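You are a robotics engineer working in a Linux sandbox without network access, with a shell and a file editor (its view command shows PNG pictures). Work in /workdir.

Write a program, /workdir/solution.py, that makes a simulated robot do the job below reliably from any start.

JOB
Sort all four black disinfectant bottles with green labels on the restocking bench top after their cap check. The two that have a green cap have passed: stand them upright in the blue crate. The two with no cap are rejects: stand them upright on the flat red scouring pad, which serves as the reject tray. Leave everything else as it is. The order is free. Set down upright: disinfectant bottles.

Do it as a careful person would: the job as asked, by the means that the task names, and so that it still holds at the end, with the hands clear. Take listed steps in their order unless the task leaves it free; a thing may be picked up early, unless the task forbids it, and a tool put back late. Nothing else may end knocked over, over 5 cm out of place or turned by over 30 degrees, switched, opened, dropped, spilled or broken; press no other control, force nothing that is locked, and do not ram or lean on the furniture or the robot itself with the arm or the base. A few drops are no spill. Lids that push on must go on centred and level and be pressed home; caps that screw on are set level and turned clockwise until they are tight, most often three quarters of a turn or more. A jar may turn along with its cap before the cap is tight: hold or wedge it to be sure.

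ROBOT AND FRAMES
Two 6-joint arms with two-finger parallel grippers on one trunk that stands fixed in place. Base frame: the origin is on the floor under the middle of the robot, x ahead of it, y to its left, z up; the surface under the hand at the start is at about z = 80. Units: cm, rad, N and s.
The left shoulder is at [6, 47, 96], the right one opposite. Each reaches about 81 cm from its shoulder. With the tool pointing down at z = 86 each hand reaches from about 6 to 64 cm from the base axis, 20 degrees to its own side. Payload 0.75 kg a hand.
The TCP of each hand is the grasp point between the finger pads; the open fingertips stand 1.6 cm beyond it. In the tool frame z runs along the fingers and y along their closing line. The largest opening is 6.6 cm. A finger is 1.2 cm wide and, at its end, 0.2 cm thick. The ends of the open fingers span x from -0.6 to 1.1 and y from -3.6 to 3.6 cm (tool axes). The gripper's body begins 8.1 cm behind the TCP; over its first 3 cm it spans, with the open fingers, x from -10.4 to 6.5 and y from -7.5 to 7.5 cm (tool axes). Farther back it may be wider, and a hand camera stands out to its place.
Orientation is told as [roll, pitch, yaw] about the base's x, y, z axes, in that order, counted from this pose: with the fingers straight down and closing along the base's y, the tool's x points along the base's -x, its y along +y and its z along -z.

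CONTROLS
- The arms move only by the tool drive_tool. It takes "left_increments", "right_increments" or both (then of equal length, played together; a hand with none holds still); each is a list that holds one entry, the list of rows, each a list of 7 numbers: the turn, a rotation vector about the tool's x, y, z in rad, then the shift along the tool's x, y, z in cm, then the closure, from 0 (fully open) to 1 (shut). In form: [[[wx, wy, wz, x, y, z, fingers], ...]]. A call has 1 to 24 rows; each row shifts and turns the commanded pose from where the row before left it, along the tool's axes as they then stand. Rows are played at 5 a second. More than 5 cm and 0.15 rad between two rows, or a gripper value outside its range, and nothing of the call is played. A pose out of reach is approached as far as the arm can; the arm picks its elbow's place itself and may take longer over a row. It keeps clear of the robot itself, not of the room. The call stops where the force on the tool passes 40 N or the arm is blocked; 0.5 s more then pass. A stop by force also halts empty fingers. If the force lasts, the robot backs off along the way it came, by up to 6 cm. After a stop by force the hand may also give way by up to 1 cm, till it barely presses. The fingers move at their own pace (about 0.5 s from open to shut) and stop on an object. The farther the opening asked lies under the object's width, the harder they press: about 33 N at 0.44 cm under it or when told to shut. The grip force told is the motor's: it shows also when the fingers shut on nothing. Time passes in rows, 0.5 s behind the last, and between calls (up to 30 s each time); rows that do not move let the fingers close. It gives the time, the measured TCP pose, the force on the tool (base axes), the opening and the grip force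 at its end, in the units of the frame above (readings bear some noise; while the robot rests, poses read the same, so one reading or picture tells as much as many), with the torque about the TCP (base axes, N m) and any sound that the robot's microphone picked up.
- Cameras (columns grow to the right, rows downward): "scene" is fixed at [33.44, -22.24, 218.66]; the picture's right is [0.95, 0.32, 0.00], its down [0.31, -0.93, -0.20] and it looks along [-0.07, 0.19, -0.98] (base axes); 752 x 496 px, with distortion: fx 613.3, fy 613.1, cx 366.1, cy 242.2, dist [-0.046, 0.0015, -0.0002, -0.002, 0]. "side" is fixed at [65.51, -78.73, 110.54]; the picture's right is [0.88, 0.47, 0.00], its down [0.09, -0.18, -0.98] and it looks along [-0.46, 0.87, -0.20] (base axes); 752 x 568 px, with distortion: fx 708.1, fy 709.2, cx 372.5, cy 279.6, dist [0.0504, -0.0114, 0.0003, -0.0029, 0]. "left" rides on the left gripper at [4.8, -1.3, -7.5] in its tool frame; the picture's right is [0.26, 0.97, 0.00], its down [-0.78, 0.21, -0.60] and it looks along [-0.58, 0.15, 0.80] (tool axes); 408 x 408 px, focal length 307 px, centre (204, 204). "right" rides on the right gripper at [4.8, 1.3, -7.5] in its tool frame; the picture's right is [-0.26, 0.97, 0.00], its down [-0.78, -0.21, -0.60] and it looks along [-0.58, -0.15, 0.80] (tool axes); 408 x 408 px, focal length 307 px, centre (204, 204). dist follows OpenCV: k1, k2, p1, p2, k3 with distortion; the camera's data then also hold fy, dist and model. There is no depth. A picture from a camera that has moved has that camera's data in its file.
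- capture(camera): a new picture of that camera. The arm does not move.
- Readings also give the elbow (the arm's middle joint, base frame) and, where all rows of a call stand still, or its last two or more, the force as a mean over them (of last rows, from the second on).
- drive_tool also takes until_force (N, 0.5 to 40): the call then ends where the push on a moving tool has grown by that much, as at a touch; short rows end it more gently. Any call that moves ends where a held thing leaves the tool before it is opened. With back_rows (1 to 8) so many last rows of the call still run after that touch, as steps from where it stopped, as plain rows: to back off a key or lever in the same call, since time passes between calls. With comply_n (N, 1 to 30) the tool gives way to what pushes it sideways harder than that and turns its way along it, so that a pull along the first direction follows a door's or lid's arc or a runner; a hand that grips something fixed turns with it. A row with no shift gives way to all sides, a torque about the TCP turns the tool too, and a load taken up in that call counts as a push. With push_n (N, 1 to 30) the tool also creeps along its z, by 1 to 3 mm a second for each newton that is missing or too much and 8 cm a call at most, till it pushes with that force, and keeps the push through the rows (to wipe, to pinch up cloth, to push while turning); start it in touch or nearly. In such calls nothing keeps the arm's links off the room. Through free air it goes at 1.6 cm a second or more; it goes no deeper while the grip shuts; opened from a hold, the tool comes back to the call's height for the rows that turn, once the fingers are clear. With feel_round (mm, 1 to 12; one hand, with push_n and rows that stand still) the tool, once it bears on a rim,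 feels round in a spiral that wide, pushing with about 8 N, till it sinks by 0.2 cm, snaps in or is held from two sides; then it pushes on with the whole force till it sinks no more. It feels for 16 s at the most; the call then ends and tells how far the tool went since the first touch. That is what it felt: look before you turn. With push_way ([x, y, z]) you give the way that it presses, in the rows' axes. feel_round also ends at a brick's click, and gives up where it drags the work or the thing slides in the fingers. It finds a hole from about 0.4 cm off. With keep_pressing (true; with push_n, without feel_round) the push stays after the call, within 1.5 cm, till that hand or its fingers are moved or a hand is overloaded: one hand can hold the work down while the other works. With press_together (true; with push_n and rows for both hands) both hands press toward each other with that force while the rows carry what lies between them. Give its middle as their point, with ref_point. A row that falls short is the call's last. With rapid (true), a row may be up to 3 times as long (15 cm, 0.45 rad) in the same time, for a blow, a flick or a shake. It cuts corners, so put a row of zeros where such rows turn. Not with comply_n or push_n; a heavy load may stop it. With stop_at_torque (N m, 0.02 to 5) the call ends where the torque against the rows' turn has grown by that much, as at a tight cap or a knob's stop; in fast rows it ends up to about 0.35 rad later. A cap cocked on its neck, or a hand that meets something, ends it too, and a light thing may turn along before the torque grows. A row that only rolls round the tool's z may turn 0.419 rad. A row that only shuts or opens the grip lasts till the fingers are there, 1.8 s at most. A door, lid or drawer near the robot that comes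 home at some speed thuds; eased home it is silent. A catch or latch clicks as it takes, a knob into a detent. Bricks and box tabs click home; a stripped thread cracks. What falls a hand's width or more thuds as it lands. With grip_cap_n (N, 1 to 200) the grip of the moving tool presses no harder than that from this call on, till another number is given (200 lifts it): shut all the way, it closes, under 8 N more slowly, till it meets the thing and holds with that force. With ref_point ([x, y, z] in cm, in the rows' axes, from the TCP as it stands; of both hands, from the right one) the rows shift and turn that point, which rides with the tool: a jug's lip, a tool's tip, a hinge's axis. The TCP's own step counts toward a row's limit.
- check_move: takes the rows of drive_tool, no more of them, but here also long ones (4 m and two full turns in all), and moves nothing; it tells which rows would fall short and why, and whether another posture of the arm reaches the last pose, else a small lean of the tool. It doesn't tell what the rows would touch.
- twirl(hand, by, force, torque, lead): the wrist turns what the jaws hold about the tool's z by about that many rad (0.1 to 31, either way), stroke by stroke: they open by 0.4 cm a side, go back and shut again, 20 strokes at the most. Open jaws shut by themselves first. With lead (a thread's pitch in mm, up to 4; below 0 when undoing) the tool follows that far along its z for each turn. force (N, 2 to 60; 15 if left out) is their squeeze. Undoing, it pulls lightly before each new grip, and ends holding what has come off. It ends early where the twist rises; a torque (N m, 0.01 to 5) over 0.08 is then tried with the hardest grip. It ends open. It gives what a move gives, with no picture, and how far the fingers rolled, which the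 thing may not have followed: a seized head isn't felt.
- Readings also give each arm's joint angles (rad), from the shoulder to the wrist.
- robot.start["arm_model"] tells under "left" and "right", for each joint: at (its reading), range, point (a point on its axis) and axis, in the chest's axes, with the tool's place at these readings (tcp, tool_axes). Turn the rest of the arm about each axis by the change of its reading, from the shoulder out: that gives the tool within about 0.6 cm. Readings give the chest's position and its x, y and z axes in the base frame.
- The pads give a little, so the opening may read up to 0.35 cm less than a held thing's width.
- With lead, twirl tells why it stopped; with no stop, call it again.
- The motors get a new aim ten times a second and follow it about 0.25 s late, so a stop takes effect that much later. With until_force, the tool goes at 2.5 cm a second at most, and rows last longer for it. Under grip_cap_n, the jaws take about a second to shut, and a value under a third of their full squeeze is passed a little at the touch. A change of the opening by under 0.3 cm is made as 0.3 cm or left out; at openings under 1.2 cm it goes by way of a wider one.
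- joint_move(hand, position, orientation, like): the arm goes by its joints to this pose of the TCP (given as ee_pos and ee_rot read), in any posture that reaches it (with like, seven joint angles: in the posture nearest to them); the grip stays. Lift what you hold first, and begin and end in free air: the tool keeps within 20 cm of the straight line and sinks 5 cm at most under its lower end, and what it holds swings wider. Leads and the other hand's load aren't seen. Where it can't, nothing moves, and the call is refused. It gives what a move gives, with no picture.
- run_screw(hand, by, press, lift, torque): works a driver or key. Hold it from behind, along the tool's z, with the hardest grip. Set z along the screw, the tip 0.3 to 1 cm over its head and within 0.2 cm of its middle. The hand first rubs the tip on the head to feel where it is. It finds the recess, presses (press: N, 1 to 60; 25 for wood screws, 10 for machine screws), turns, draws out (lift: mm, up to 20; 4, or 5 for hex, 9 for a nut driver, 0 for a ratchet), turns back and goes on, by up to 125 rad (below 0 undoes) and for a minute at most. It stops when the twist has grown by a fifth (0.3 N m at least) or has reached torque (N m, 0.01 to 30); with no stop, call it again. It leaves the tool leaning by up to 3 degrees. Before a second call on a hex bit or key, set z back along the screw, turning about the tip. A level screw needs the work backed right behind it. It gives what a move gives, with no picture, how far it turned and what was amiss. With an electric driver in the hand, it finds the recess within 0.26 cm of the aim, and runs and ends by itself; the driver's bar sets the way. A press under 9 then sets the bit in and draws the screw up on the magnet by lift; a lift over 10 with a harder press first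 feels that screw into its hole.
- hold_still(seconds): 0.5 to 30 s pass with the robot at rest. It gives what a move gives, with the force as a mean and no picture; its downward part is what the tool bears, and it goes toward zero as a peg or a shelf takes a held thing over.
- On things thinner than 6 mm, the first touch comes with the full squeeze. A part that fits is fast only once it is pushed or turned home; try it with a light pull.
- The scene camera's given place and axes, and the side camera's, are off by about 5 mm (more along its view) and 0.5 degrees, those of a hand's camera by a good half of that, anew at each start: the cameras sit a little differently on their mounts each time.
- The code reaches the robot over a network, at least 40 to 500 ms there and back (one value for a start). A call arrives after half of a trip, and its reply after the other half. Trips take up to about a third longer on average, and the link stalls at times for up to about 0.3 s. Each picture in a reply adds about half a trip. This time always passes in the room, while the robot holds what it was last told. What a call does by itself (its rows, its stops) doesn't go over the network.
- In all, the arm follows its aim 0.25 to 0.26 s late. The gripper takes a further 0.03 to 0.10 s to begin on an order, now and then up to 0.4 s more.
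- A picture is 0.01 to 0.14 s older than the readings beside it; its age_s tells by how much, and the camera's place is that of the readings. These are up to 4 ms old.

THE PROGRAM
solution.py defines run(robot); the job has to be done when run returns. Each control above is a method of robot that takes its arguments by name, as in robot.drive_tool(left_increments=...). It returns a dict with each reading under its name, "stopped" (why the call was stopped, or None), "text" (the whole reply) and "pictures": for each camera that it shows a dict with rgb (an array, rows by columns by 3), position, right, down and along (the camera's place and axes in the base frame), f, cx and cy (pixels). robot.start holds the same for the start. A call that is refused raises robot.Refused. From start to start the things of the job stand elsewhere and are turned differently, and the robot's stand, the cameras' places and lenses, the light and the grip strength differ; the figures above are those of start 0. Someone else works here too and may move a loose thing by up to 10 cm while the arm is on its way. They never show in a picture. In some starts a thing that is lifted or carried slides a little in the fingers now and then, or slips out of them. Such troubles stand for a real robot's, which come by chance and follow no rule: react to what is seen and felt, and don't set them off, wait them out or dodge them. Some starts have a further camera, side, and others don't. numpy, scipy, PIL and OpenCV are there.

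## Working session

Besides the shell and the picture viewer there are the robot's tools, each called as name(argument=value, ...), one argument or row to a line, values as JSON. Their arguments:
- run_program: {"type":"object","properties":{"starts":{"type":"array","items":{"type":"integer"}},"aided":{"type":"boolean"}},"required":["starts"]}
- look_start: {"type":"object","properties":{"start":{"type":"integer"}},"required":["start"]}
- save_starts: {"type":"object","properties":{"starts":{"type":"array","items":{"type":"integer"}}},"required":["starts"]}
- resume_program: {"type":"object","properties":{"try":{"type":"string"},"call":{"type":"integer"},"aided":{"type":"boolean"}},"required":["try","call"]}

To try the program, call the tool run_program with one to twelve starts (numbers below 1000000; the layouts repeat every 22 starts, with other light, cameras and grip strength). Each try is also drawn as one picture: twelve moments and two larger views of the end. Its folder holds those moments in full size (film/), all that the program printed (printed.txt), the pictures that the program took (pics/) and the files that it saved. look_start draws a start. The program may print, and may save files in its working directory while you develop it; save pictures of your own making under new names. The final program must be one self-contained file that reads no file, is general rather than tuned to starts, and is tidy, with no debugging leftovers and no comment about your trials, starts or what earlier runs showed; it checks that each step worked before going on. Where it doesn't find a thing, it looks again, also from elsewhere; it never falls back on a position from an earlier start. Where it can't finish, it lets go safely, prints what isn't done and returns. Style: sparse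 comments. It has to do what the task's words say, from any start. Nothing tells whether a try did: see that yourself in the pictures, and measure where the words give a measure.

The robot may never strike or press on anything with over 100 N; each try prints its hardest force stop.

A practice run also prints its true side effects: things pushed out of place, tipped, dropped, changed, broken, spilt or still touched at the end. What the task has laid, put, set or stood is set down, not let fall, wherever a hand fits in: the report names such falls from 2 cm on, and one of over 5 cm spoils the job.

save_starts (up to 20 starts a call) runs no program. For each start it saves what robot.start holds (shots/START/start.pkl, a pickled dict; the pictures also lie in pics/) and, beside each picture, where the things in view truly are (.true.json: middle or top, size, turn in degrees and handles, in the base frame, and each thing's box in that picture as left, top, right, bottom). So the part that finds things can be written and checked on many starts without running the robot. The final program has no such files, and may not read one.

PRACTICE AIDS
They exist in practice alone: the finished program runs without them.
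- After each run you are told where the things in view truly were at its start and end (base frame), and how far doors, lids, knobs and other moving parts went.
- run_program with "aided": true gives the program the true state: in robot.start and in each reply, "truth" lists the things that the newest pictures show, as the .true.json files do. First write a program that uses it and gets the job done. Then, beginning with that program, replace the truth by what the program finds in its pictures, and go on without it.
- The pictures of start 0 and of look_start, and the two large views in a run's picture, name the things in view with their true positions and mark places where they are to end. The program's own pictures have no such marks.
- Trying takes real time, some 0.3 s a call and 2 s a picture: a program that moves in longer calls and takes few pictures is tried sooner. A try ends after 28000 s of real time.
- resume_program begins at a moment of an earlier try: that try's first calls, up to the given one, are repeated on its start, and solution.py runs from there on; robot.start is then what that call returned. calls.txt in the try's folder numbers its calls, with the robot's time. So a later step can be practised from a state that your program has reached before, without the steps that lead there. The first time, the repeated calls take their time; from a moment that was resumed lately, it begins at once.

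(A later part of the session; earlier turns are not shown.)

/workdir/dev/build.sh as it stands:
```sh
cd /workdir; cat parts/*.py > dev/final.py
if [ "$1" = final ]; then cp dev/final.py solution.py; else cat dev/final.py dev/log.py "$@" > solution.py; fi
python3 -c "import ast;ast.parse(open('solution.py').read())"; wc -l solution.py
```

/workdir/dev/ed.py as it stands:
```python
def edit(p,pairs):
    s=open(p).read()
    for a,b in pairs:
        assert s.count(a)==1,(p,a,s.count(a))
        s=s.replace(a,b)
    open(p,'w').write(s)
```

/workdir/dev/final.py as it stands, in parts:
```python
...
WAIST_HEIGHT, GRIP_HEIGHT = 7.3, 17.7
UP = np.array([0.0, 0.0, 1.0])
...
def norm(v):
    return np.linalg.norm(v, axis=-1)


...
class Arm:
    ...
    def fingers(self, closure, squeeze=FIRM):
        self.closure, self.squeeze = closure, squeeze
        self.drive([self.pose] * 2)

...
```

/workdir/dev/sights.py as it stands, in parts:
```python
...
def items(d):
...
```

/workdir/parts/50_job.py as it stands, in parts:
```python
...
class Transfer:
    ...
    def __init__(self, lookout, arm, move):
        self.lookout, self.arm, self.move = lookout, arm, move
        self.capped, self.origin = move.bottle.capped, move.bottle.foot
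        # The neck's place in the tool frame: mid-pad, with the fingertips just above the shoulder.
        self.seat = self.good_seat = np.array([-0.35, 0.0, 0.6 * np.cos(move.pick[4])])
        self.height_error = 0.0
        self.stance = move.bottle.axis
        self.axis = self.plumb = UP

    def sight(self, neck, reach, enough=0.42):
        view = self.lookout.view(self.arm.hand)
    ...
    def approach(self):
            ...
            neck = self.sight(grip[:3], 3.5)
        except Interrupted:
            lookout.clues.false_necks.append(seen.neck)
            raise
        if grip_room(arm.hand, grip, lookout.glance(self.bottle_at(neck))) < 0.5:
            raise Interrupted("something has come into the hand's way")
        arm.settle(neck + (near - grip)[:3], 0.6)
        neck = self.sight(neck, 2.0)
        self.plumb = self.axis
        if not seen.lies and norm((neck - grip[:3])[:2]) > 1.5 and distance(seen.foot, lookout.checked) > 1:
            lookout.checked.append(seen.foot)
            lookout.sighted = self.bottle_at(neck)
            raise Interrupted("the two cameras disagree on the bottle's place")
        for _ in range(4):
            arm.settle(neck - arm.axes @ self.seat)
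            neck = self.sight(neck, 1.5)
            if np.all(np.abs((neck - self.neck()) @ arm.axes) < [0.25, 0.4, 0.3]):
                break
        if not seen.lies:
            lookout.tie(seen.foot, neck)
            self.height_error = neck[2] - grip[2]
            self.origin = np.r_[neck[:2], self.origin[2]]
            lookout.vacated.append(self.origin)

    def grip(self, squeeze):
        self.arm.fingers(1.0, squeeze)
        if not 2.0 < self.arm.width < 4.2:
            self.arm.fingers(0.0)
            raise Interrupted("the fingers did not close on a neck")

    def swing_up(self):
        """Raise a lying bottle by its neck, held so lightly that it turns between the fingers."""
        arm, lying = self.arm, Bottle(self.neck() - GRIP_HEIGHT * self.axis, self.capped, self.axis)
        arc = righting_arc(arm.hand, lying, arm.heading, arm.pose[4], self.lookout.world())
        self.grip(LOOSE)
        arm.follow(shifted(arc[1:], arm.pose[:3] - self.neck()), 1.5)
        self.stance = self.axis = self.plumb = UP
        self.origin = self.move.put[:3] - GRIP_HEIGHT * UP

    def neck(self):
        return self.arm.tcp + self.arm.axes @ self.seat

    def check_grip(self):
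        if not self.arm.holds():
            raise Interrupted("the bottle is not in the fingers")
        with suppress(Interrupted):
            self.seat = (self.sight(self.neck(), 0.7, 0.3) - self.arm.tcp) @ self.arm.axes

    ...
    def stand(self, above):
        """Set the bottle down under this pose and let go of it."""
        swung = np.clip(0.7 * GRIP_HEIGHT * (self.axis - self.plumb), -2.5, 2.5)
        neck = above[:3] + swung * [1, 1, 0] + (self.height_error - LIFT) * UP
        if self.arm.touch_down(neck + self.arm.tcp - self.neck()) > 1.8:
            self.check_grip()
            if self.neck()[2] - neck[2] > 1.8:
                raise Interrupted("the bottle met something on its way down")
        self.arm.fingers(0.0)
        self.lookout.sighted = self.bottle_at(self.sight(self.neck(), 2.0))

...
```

View /workdir/dev/m1.png

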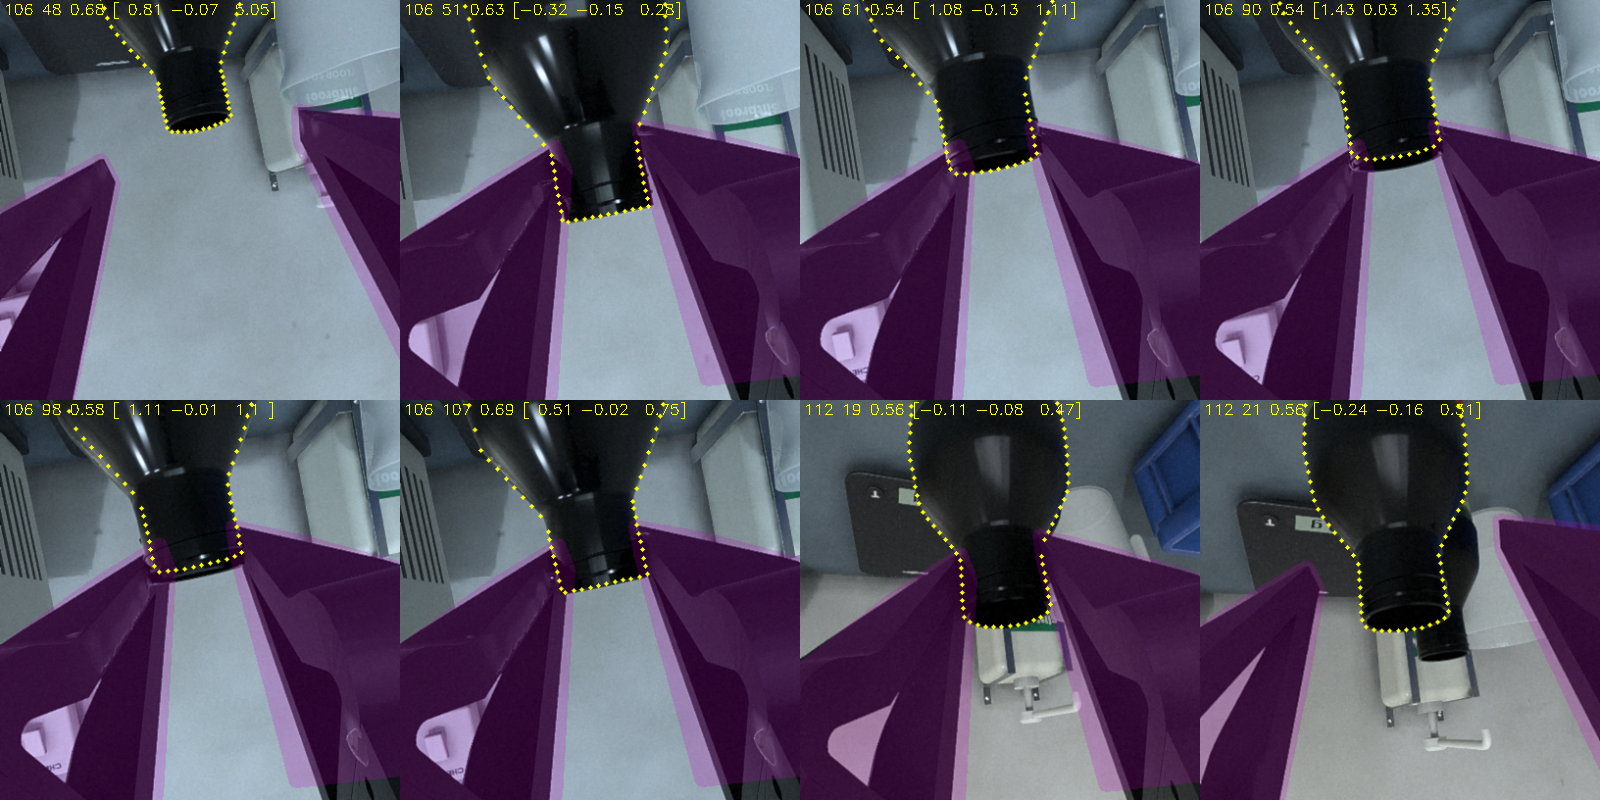

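```bash
cd /workdir && cat > dev/margin.py <<'E'
import sys,numpy as np
for l in sys.stdin:
    if not l.strip(): continue
    s,px,py,t,*b=map(float,l.replace(',',' ').split());t=np.radians(t);R=np.array([[np.cos(t),np.sin(t)],[-np.sin(t),np.cos(t)]])
    b=np.reshape(b,(2,2));loc=(b-[px,py])@R.T
    print(int(s),loc.round(1).tolist(),'axis inside edge by',([7.5,5]-np.abs(loc)).min(1).round(1),'gap',round(np.linalg.norm(b[0]-b[1])-6.2,1))
E
python3 dev/margin.py <<'E'
108 63.4 -10.0 -106 61.5 -13.5 65.4 -5.8
109 56.0 -12.3 99 55.8 -16.0 55.9 -8.2
110 45.8 -10.3 -49 47.7 -14.2 43.6 -7.4
111 50.7 -22.2 -115 49.8 -25.3 52.7 -18.9
112 60.7 -13.6 22 63.8 -11.8 57.9 -16.1
113 63.4 -7.3 -169 67.7 -4.8 60.1 -8.2
114 49.0 -17.4 -121 46.0 -19.8 51.4 -15.6
115 53.0 -11.2 61 50.0 -14.5 55.4 -8.8
116 54.9 -22.7 -1 58.0 -21.7 51.2 -24.4
117 56.0 -32.9 171 59.2 -34.5 52.4 -31.2
118 47.6 -13.2 -118 48.5 -9.8 46.9 -16.9
119 62.4 -13.6 -62 60.1 -9.9 62.3 -17.3
E
grep -v glance runs/019_start119/trace.txt | head -50 | cut -c1-200
```

```text
108 [[3.9, -0.9], [-4.6, 0.8]] axis inside edge by [3.6 2.9] gap 2.4
109 [[-3.6, 0.8], [4.1, -0.5]] axis inside edge by [3.9 3.4] gap 1.6
110 [[4.2, -1.1], [-3.6, 0.2]] axis inside edge by [3.3 3.9] gap 1.7
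111 [[3.2, 0.5], [-3.8, 0.4]] axis inside edge by [4.3 3.7] gap 0.8
112 [[3.5, 0.5], [-3.5, -1.3]] axis inside edge by [4.  3.7] gap 1.1
113 [[-4.7, -1.6], [3.4, 0.3]] axis inside edge by [2.8 4.1] gap 2.1
114 [[3.6, -1.3], [-2.8, 1.1]] axis inside edge by [3.7 3.9] gap 0.6
115 [[-4.3, 1.0], [3.3, -0.9]] axis inside edge by [3.2 4.1] gap 1.7
116 [[3.1, 1.1], [-3.7, -1.8]] axis inside edge by [3.9 3.2] gap 1.1
117 [[-3.4, 1.1], [3.8, -1.1]] axis inside edge by [3.9 3.7] gap 1.4
118 [[-3.4, -0.8], [3.6, 1.1]] axis inside edge by [4.1 3.9] gap 1.1
119 [[-4.3, -0.3], [3.2, -1.8]] axis inside edge by [3.2 3.2] gap 1.5
survey C[37.3 12.5 80. ] C[ 32.2 -10.7  80. ] o[ 30.5 -34.2  80. ] o[45.2 -9.9 80. ] pad[ 61.54 -15.21   2.04] crate[65.12 30.95  1.51] local []
move right [45.23 -9.92 97.7   0.    0.7 ] [ 60.66 -11.51  98.6    0.     0.7 ]
  sight 1 [46.14 -8.71 97.61] moved [ 0.91  1.2  -0.09] tool [-1.79  0.36 11.64] axis [-3.5  2.4] w 6.59
  sight 3 [46.51 -8.05 97.31] moved [ 0.37  0.66 -0.3 ] tool [-0.66  0.1   5.58] axis [-3.4  4.1] w 6.59
  tie [45.22 -9.92 80.  ] [1.29 1.87]
survey C[37.3 12.5 80. ] C[ 32.2 -10.7  80. ] o[ 30.6 -34.1  80. ] o[45.2 -9.9 80. ] pad[ 61.53 -15.23   2.04] crate[65.1  30.97  1.51] local []
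move right [46.44 -8.16 97.7   0.    0.79] [61.75 -9.95 98.6   0.    0.79]
  sight 5 [45.92 -8.99 97.88] moved [-0.52 -0.83  0.18] tool [ 0.56 -0.13 10.22] axis [-1.   1.3] w 6.59
  sight 7 [45.54 -8.89 97.85] moved [-0.38  0.1  -0.03] tool [0.38 0.27 4.99] axis [-1.  1.] w 6.59
  sight 8 [46.05 -7.84 97.51] moved [ 0.51  1.06 -0.34] tool [-0.94  0.47  1.46] axis [-4.   4.8] w 6.59
  sight 9 [46.13 -7.85 97.6 ] moved [ 0.08 -0.01  0.09] tool [-0.43 -0.19  0.38] axis [-3.4  5.3] w 6.59
  tie [45.22 -9.92 80.  ] [0.91 2.07]
  sight 10 [45.73 -8.28 99.35] moved [-0.1  -0.32 -0.18] tool [-0.01 -0.16  0.36] axis [0.5 0.6] w 2.73
  carried [ 45.98  -7.73 102.2 ] neck [ 45.93  -8.08 101.4 ] F [  0.8   0.  -15.3]
  sight 12 [ 61.51  -9.92 102.64] moved [ 0.09 -0.02  0.04] tool [-0.08 -0.22  0.37] axis [-0.  -0.2] w 2.73
  carried [ 61.61  -9.82 103.1 ] neck [ 61.51  -9.92 102.64] F [-28.4 -18.6 -12.3]
  down [ 0.29  0.12 -0.25] F [20.6 13.9 12.2]
  sight 14 [60.99 -8.26 98.09] moved [-0.94  1.78  0.27] tool [-0.42  1.79  0.33] axis [-2.4  6.1] w 6.59
  tie [ 60.52 -10.05  80.9 ] [0.47 1.79]
survey C[37.3 12.5 80. ] C[ 32.3 -10.7  80. ] o[ 30.6 -33.9  80. ] o[ 60.5 -10.   80.9] pad[ 61.52 -15.17   2.05] crate[65.05 31.01  1.51] local [array([ 5.05, -1.43])]
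move right [61.1  -8.27 98.6   0.    0.87] [61.24 -9.72 98.6   0.    0.87]
  sight 16 [60.23 -9.43 98.86] moved [-0.87 -1.16  0.26] tool [ 0.51 -0.18  9.62] axis [-1.   1.8] w 6.59
  sight 18 [59.85 -9.43 98.83] moved [-0.38 -0.   -0.03] tool [0.58 0.16 5.09] axis [-0.7  1.1] w 6.59
  tie [ 60.52 -10.04  80.9 ] [-0.67  0.61]
survey C[37.3 12.5 80. ] C[ 32.4 -10.6  80. ] o[ 30.6 -34.   80. ] o[ 60.5 -10.   80.9] pad[ 61.51 -15.19   2.04] crate[65.06 31.    1.51] local [array([ 5.05, -1.36])]
move right [60.55 -8.77 98.6   0.    0.79] [ 60.76 -10.18  98.6    0.     0.79]
  sight 20 [60.4  -9.34 98.79] moved [-0.15 -0.56  0.19] tool [-0.76 -0.07 10.11] axis [-1.4  2.3] w 6.59
  sight 22 [60.77 -8.85 98.5 ] moved [ 0.37  0.49 -0.28] tool [-0.3   0.06  5.76] axis [-2.4  3.5] w 6.59
  sight 23 [61.15 -8.21 98.27] moved [ 0.38  0.63 -0.23] tool [-0.71  0.36  1.11] axis [-3.6  5.7] w 6.59
  sight 24 [61.26 -8.19 98.31] moved [0.11 0.03 0.03] tool [-0.35 -0.06  0.53] axis [-3.2  6. ] w 6.59
  tie [ 60.52 -10.04  80.9 ] [0.74 1.85]
  sight 25 [ 60.91  -8.48 101.32] moved [-0.14 -0.2  -0.13] tool [-0.09 -0.08  0.37] axis [-0.2  1.1] w 2.67
  carried [ 61.17  -8.19 103.1 ] neck [ 60.91  -8.48 101.32] F [-21.  -14.3 -12.7]
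  sight 27 [60.91 -9.88 99.42] moved [-0.16 -0.04 -0.02] tool [ 0.04 -0.03  0.28] axis [-0.6  1.5] w 2.67
  carried [ 60.95 -10.03 103.1 ] neck [ 60.95 -10.01 102.16] F [ -5.4  -2.3 -14.2]
  down [-0.04 -0.06  0.22] F [24.5 16.8  3.9]
  sight 29 [59.74 -9.48 98.07] moved [-1.6   1.04 -0.53] tool [0.96 1.73 0.17] axis [-3.1  5.4] w 6.56
  tie [ 59.11 -11.04  80.9 ] [0.63 1.56]
survey C[37.3 12.5 80. ] C[ 32.5 -10.5  80. ] o[ 30.6 -33.9  80. ] o[ 59.1 -11.   80.9] pad[ 61.45 -15.1    2.05] crate[65.06 31.    1.51] local [array([4.7 , 0.18])]
move right [ 31.39 -32.41  97.7    0.35   0.7 ] [ 62.75 -17.33  98.6    0.35   0.7 ]
  sight 31 [ 30.84 -33.69  97.43] moved [-0.55 -1.28 -0.27] tool [0.48 0.21 9.95] axis [-1.3  1. ] w 6.56
  sight 33 [ 31.25 -32.75  97.08] moved [ 0.41  0.94 -0.35] tool [-0.66  0.65  5.92] axis [-2.5  2.5] w 6.56
  sight 34 [ 31.71 -31.65  97.18] moved [0.46 1.1  0.09] tool [-1.32  0.28  1.12] axis [-3.5  4.2] w 6.56
  sight 35 [ 31.93 -31.68  97.28] moved [ 0.22 -0.03  0.11] tool [-0.37 -0.28  0.45] axis [-3.1  4.9] w 6.56
  tie [ 30.63 -33.94  80.  ] [1.29 2.26]
  sight 36 [ 31.42 -31.83 101.6 ] moved [-0.09 -0.08 -0.09] tool [-0.2   0.02  0.46] axis [0.1 0.6] w 2.78
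  carried [ 31.71 -31.51 102.2 ] neck [ 31.42 -31.83 101.6 ] F [  3.6   3.  -15.1]
  sight 38 [ 61.92 -18.46 101.74] moved [ 0.09 -0.01  0.02] tool [-0.26 -0.05  0.48] axis [-0.3  0.7] w 2.78
  carried [ 62.  -18.  102.2] neck [ 61.92 -18.46 101.74] F [-26.  -11.  -12.1]
  sight 39 [ 62.61 -17.77 102.48] moved [-0.01 -0.01  0.01] tool [-0.25 -0.05  0.46] axis [-0.2  0.8] w 2.78
```

```bash
cd /workdir && cat > dev/t8.py <<'E'
import sys,glob,re,numpy as np
np.set_printoptions(precision=2,suppress=True,linewidth=160)
num=lambda s:np.array([float(x) for x in s.replace(',',' ').split()])
R=[]
for d in sorted(sum((glob.glob(a) for a in sys.argv[1:]),[])):
    S=[]
    for l in open(d+'/trace.txt'):
        if l.startswith('move'): S=[];hand=l.split()[1];pick,put=[num(x) for x in re.findall(r'\[([^]]*)\]',l)]
        if l.startswith('  sight'):
            a=[num(x) for x in re.findall(r'\[([^]]*)\]',l)];w=float(l.split()[-1]);S.append((a,w))
            if w>6 and len(S)>4 and S[-2][1]<5 and np.linalg.norm(a[0][:2]-put[:2])<4:
                sh=np.array([6,47 if hand=='left' else -47])
                def loc(p):
                    h=np.arctan2(*(p[:2]-sh)[::-1])+p[3];return np.array([[np.cos(h),np.sin(h)],[-np.sin(h),np.cos(h)]])
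                k=next(i for i,s in enumerate(S) if s[1]<5);f=17.7*np.pi/180
                A,B=loc(pick),loc(put)
                R.append((d[5:],hand,pick[4],np.array([B@a[1][:2],A@S[0][0][3]*f,A@S[1][0][3]*f,A@S[k-1][0][3]*f,B@S[-2][0][3]*f,B@a[3]*f])))
for hand in ('right','left'):
  X=np.array([r[3] for r in R if r[1]==hand and '113' not in r[0]]);print(hand,len(X))
  for j,n in enumerate(('out','side')):
    y=X[:,0,j];print(' ',n,'raw mean',y.mean().round(2),'sd',y.std().round(2))
    for name,cols in dict(far=[1],near=[2],grip=[3],held=[4],release=[5],near_held=[2,4],grip_held=[3,4],all=[1,2,3,4]).items():
        M=np.c_[X[:,cols,j],np.ones(len(y))];c=np.linalg.lstsq(M,y,rcond=None)[0];e=y-M@c;print('    ',name,c,'sd',e.std().round(2),'max',np.abs(e).max().round(2))
    e=y-.7*(X[:,2,j]-X[:,4,j]);print('     now',e.mean().round(2),e.std().round(2),np.abs(e).max().round(2))
    for g in (.7,.85,1): e=y-g*(X[:,3,j]-X[:,4,j]);print('     grip',g,e.mean().round(2),e.std().round(2),np.abs(e).max().round(2))
E
python3 dev/t8.py 'runs/0[01]9_*' 'runs/015*'
```

```text
right 55
  out raw mean -0.19 sd 0.37
     far [ 0.03 -0.19] sd 0.37 max 0.94
     near [ 0.05 -0.19] sd 0.37 max 0.94
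     grip [-0.1  -0.18] sd 0.37 max 0.95
     held [-0.02 -0.19] sd 0.37 max 0.94
     release [ 0.04 -0.19] sd 0.37 max 0.95
     near_held [ 0.13 -0.13 -0.19] sd 0.37 max 0.93
     grip_held [-0.12  0.06 -0.18] sd 0.37 max 0.95
     all [ 0.24  0.3  -0.37 -0.15 -0.18] sd 0.36 max 0.95
     now -0.19 0.39 1.06
     grip 0.7 -0.21 0.45 1.08
     grip 0.85 -0.22 0.47 1.19
     grip 1 -0.22 0.5 1.31
  side raw mean 0.12 sd 0.54
     far [0.74 0.06] sd 0.39 max 1.57
     near [0.75 0.03] sd 0.36 max 1.64
     grip [ 0.73 -0.01] sd 0.25 max 0.63
     held [0.47 0.13] sd 0.51 max 1.89
     release [0.72 0.03] sd 0.22 max 0.54
     near_held [ 0.98 -0.52 -0.01] sd 0.33 max 1.56
     grip_held [ 0.93 -0.6  -0.06] sd 0.19 max 0.46
     all [-0.16 -0.18  1.15 -0.51 -0.06] sd 0.18 max 0.47
     now 0.02 0.39 1.66
     grip 0.7 -0.02 0.26 0.64
     grip 0.85 -0.05 0.23 0.48
     grip 1 -0.08 0.22 0.54
left 44
  out raw mean -0.33 sd 0.25
     far [ 0.04 -0.32] sd 0.25 max 0.76
     near [ 0.14 -0.31] sd 0.24 max 0.73
     grip [ 0.09 -0.31] sd 0.25 max 0.78
     held [-0.02 -0.33] sd 0.25 max 0.74
     release [-0.09 -0.33] sd 0.24 max 0.69
     near_held [ 0.16 -0.08 -0.32] sd 0.24 max 0.75
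     grip_held [ 0.12 -0.07 -0.31] sd 0.25 max 0.81
     all [-0.3   0.28  0.13 -0.07 -0.32] sd 0.24 max 0.64
     now -0.31 0.34 1.27
     grip 0.7 -0.22 0.34 1.22
     grip 0.85 -0.19 0.38 1.32
     grip 1 -0.17 0.43 1.43
  side raw mean 0.03 sd 0.22
     far [0.29 0.06] sd 0.14 max 0.28
     near [0.27 0.05] sd 0.15 max 0.39
     grip [0.26 0.05] sd 0.15 max 0.35
     held [0.22 0.05] sd 0.18 max 0.45
     release [0.26 0.05] sd 0.16 max 0.49
     near_held [ 0.32 -0.06  0.05] sd 0.15 max 0.4
     grip_held [ 0.34 -0.1   0.05] sd 0.15 max 0.37
     all [ 0.31 -0.06  0.14 -0.13  0.06] sd 0.14 max 0.27
     now 0.02 0.25 0.69
     grip 0.7 0.02 0.23 0.57
     grip 0.85 0.01 0.26 0.68
     grip 1 0.01 0.3 0.8
```

```bash
cd /workdir && python3 - <<'E'
import sys;sys.path.insert(0,'dev')
from ed import edit
edit('parts/50_job.py',[('''        self.axis = self.plumb = UP

    def sight''','''        self.axis, self.plumb_cant = UP, 0.0

    def sight'''),
('''        self.plumb = self.axis
''',''),
('''            self.height_error = neck[2] - grip[2]
''','''            self.height_error, self.plumb_cant = neck[2] - grip[2], self.cant()
'''),
('self.stance = self.axis = self.plumb = UP','self.stance = self.axis = UP'),
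('''    def check_grip(self):''','''    def cant(self):
        """The bottle's tilt toward one of the fingers."""
        return self.axis @ self.arm.axes[:, 1]

    def check_grip(self):'''),
('''        swung = np.clip(0.7 * GRIP_HEIGHT * (self.axis - self.plumb), -2.5, 2.5)
''','''        swung = np.clip(0.8 * GRIP_HEIGHT * (self.cant() - self.plumb_cant), -2.5, 2.5) * self.arm.axes[:, 1]
''')])
E
grep -n "cant\|plumb\|swung" parts/50_job.py; grep -v glance runs/019_start116/trace.txt | head -48 | cut -c1-180
```

```text
121:        self.axis, self.plumb_cant = UP, 0.0
161:            self.height_error, self.plumb_cant = neck[2] - grip[2], self.cant()
183:    def cant(self):
235:        swung = np.clip(0.8 * GRIP_HEIGHT * (self.cant() - self.plumb_cant), -2.5, 2.5) * self.arm.axes[:, 1]
236:        neck = above[:3] + swung * [1, 1, 0] + (self.height_error - LIFT) * UP
survey C[32.3 25.7 80. ] C[33.4  3.1 80. ] o[ 39.6 -13.6  80. ] o[ 42.  -22.9  80. ] pad[ 54.87 -21.98  -0.01] crate[53.46 22.62  1.58] local []
move right [ 39.6  -13.57  97.7    0.     0.44] [ 58.57 -21.11  98.6    0.     0.44]
  sight 1 [ 39.47 -13.2   97.93] moved [-0.14  0.37  0.23] tool [-1.85  0.43  9.43] axis [ 0.8 -2.1] w 6.6
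  sight 3 [ 39.46 -13.46  97.82] moved [-0.   -0.26 -0.11] tool [-0.44 -0.24  4.51] axis [ 0.9 -2.3] w 6.6
  sight 4 [ 39.43 -13.87  97.95] moved [-0.04 -0.41  0.13] tool [-0.18 -0.26  0.17] axis [ 1.3 -3.1] w 6.6
  sight 5 [ 39.34 -13.83  97.95] moved [-0.08  0.05  0.  ] tool [-0.32  0.12  0.73] axis [ 0.8 -3. ] w 6.6
  tie [ 39.6  -13.57  80.  ] [-0.26 -0.26]
  sight 6 [ 39.01 -14.37  98.8 ] moved [-0.3  -0.34 -2.06] tool [ 0.81 -0.03  2.31] axis [ 0.1 -1.7] w 2.64
  carried [ 39.4  -13.94 102.2 ] neck [ 39.01 -14.37  98.8 ] F [ -0.2  -0.3 -14.7]
  down [0.17 0.17 0.02] F [12.3 10.5 12. ]
  sight 8 [ 39.79 -13.59  97.91] moved [ 0.58 -0.03  0.34] tool [ 0.32 -0.46  2.15] axis [ 1.  -2.2] w 6.6
  tie [ 40.1  -13.43  80.  ] [-0.31 -0.16]
survey C[33.4  3.  80. ] C[32.3 25.7 80. ] o[ 40.1 -13.4  80. ] o[ 42.  -22.9  80. ] pad[ 54.87 -21.97  -0.01] crate[53.45 22.62  1.58] local []
move right [ 39.82 -13.63  97.7    0.     0.44] [ 58.33 -21.29  98.6    0.     0.44]
  sight 10 [ 39.95 -13.11  97.94] moved [0.13 0.52 0.24] tool [-2.32  0.47  9.56] axis [ 0.5 -2.2] w 6.6
  sight 12 [ 39.99 -13.31  97.8 ] moved [ 0.05 -0.19 -0.14] tool [-0.57 -0.27  4.54] axis [ 1.  -2.4] w 6.6
  sight 13 [ 39.89 -13.77  97.98] moved [-0.11 -0.46  0.17] tool [-0.32 -0.19 -0.06] axis [ 0.9 -3.4] w 6.6
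  sight 14 [ 39.86 -13.68  97.95] moved [-0.03  0.09 -0.03] tool [-0.37  0.09  0.62] axis [ 1.  -2.8] w 6.6
  tie [ 40.1  -13.43  80.  ] [-0.24 -0.24]
  sight 15 [ 39.89 -14.01 100.64] moved [ 0.08 -0.11 -0.13] tool [-0.29 -0.14  0.66] axis [ 1.3 -2.4] w 2.71
  carried [ 39.89 -13.78 102.2 ] neck [ 39.96 -13.94 101.65] F [  0.    0.6 -14.9]
  sight 17 [ 45.79 -12.11 102.5 ] moved [0.09 0.01 0.  ] tool [-0.36 -0.19  0.69] axis [ 0.7 -3.3] w 2.71
  carried [ 46.  -12.  102.2] neck [ 45.79 -12.11 102.5 ] F [-17.2 -14.7 -10.7]
  sight 18 [ 58.11 -21.31 103.19] moved [-0.01  0.15 -0.01] tool [-0.41 -0.05  0.72] axis [ 0.1 -1.7] w 2.71
  carried [ 58.34 -21.31 103.1 ] neck [ 58.11 -21.31 103.19] F [-12.2  -5.5  -5.4]
  down [ 0.1  -0.03 -0.25] F [19.   9.5 10.3]
  sight 20 [ 58.26 -21.52  98.65] moved [ 0.1  -0.34  0.1 ] tool [-0.39 -0.39  0.61] axis [ 2.  -2.8] w 6.6
  tie [ 57.89 -20.73  80.9 ] [ 0.37 -0.79]
survey C[32.3 25.7 80. ] C[33.4  3.  80. ] o[ 42.  -22.9  80. ] o[ 57.9 -20.7  80.9] pad[ 54.89 -22.06   3.13] crate[53.45 22.63  1.58] local [array([-3.06, -1.29])]
move right [ 41.93 -23.33  97.7    0.     0.26] [ 51.17 -23.8   98.6    0.     0.26]
  sight 22 [ 42.04 -22.81  97.64] moved [ 0.1   0.51 -0.06] tool [-2.52  0.59  8.95] axis [-0.1 -2.2] w 6.6
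  sight 24 [ 41.88 -23.16  97.7 ] moved [-0.16 -0.35  0.06] tool [-0.84 -0.29  3.9 ] axis [-0.1 -2.3] w 6.6
  sight 25 [ 41.83 -23.37  97.81] moved [-0.05 -0.21  0.11] tool [-0.21 -0.11  0.37] axis [-0.1 -2.2] w 6.6
  tie [ 42.   -22.95  80.  ] [-0.18 -0.42]
  !! carry_to stopped in row 10 (right hand): the held thing left the tool; the commanded pose is now the measured one
survey C[32.3 25.5 80. ] C[33.3  3.  80. ] o[ 58.1 -21.1  80.9] o[ 41.7 -23.5  80. ] pad[ 54.9  -22.07   3.13] crate[53.46 22.62  1.58] local [array([-3.21, -0.97])]
move right [ 41.52 -23.9   97.7    0.     0.26] [ 51.15 -23.8   98.6    0.     0.26]
  sight 27 [ 41.7  -23.39  97.66] moved [ 0.17  0.51 -0.04] tool [-2.52  0.52  9.  ] axis [-0.4 -2.6] w 6.6
  sight 29 [ 41.53 -23.69  97.7 ] moved [-0.16 -0.31  0.04] tool [-0.73 -0.19  3.99] axis [-0.3 -2.4] w 6.6
  sight 30 [ 41.53 -23.87  97.79] moved [-0.01 -0.18  0.09] tool [-0.29 -0.13  0.43] axis [-0.  -2.2] w 6.6
  tie [ 41.66 -23.49  80.  ] [-0.13 -0.38]
  sight 31 [ 41.28 -23.9  101.67] moved [-0.17 -0.1   0.13] tool [-0.19  0.01  0.42] axis [-0.5 -0.4] w 2.69
  carried [ 41.53 -23.71 102.2 ] neck [ 41.28 -23.9  101.67] F [ -3.3  -1.4 -13.4]
  sight 33 [ 50.92 -23.94 103.36] moved [ 0.07 -0.03 -0.04] tool [-0.22 -0.04  0.46] axis [-1.6 -1.1] w 2.69
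  carried [ 51.15 -23.79 103.1 ] neck [ 50.92 -23.94 103.36] F [-20.7 -10.6 -13.2]
  down [ 0.18  0.07 -0.33] F [15.9  8.1 15.2]
  sight 35 [ 51.28 -24.06  98.51] moved [ 0.28 -0.58  0.32] tool [-0.29 -0.68  0.15] axis [-0.2 -3.2] w 6.6
  tie [ 51.54 -23.22  80.9 ] [-0.26 -0.84]
```

```bash
cd /workdir && grep -n "^survey\|^move" runs/019_start109/trace.txt | cut -c1-170; sed -n '28,42p' runs/019_start109/trace.txt | cut -c1-170; sh dev/build.sh
```

```text
1:survey C[33.4 21.4 80. ] C[30.3 10.5 80. ] o[39.5 -3.8 80. ] o[29.4 -3.9 80. ] pad[ 56.8  -11.42   1.73] crate[57.06 20.66  1.47] local []
2:move right [29.38 -3.92 97.7   0.    0.7 ] [57.09 -7.62 98.6   0.    0.7 ]
23:survey C[33.4 21.4 80. ] C[30.3 10.5 80. ] o[39.6 -3.8 80. ] o[56.9 -7.4 80.9] pad[ 56.8  -11.45   1.73] crate[57.11 20.65  1.48] local [array([ 3.96, -0.71])]
24:move right [38.74 -4.51 97.7   0.    0.44] [ 55.77 -15.89  98.6    0.     0.44]
41:survey C[33.4 21.4 80. ] C[30.3 10.5 80. ] o[57.  -7.3 80.9] o[ 56.9 -15.   80.9] pad[ 56.82 -11.42   1.74] crate[57.08 20.66  1.47] local [array([ 4.12, -0.88]), arra
42:move left [32.65 20.73 97.7   0.    0.26] [56.9  25.43 98.9   0.    0.26]
47:survey C[33.4 21.4 80. ] C[30.3 10.5 80. ] o[57.  -7.3 80.9] o[ 56.9 -15.   80.9] pad[ 56.82 -11.42   1.74] crate[56.99 20.64  1.47] local [array([ 4.09, -0.87]), arra
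48:move left [31.93 19.68 97.7   0.    0.26] [56.44 24.84 98.9   0.    0.26]
68:survey C[30.3 10.5 80. ] C[57.3 25.6 81.2] o[57.  -7.3 80.9] o[ 56.9 -15.   80.9] pad[ 56.83 -11.42   1.74] crate[57.12 20.65  1.48] local [array([ 4.1 , -0.87]), arra
69:move left [29.04  9.14 97.7   0.    0.26] [50.93 14.47 98.9   0.    0.26]
90:survey C[57.3 25.6 81.2] C[52.1 15.6 81.2] o[57.  -7.3 80.9] o[ 56.8 -14.9  80.9] pad[ 56.83 -11.42   1.74] crate[57.04 20.65  1.47] local [array([ 4.09, -0.84]), arra
  sight 17 [38.7  -4.84 97.33] moved [-0.09  0.09  0.15] tool [-0.34  0.17  0.33] axis [-0.4  2. ] w 6.6
  tie [39.57 -3.84 80.  ] [-0.86 -1.  ]
  sight 18 [ 38.62  -5.07 100.38] moved [-0.15 -0.14  0.07] tool [-0.19  0.03  0.4 ] axis [-0.2  2.4] w 2.73
  carried [ 38.89  -4.86 102.2 ] neck [ 38.62  -5.07 100.38] F [ -3.8  -3.8 -12.7]
  glance C[33.4 21.4 80. ] C[30.3 10.5 80. ] o[56.9 -7.4 80.9] pad[ 56.8  -11.45   1.73] crate[57.11 20.65  1.48]
  sight 20 [ 51.86 -18.07 101.91] moved [0.05 0.01 0.02] tool [-0.24  0.01  0.41] axis [-0.9  1.7] w 2.73
  carried [ 52.  -18.  102.2] neck [ 51.86 -18.07 101.91] F [-17.5 -11.6 -11.6]
  sight 21 [ 55.56 -16.01 102.81] moved [ 0.03 -0.07 -0.02] tool [-0.21 -0.06  0.42] axis [0.8 1.1] w 2.73
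  carried [ 55.76 -15.94 103.1 ] neck [ 55.56 -16.01 102.81] F [-24.1 -14.5 -13.6]
  glance C[33.4 21.4 80. ] C[30.3 10.5 80. ] o[56.9 -7.4 80.9] pad[ 56.8  -11.45   1.73] crate[57.11 20.65  1.48]
  down [ 0.1  -0.01 -0.25] F [17.7 11.1  8.4]
  sight 23 [ 56.04 -16.    98.06] moved [-0.05  0.1   0.05] tool [-0.24  0.05  0.38] axis [-0.5  2. ] w 6.6
  tie [ 56.87 -14.96  80.9 ] [-0.83 -1.04]
survey C[33.4 21.4 80. ] C[30.3 10.5 80. ] o[57.  -7.3 80.9] o[ 56.9 -15.   80.9] pad[ 56.82 -11.42   1.74] crate[57.08 20.66  1.47] local [array([ 4.12, -0.88]), array([
move left [32.65 20.73 97.7   0.    0.26] [56.9  25.43 98.9   0.    0.26]
1286 solution.py
```

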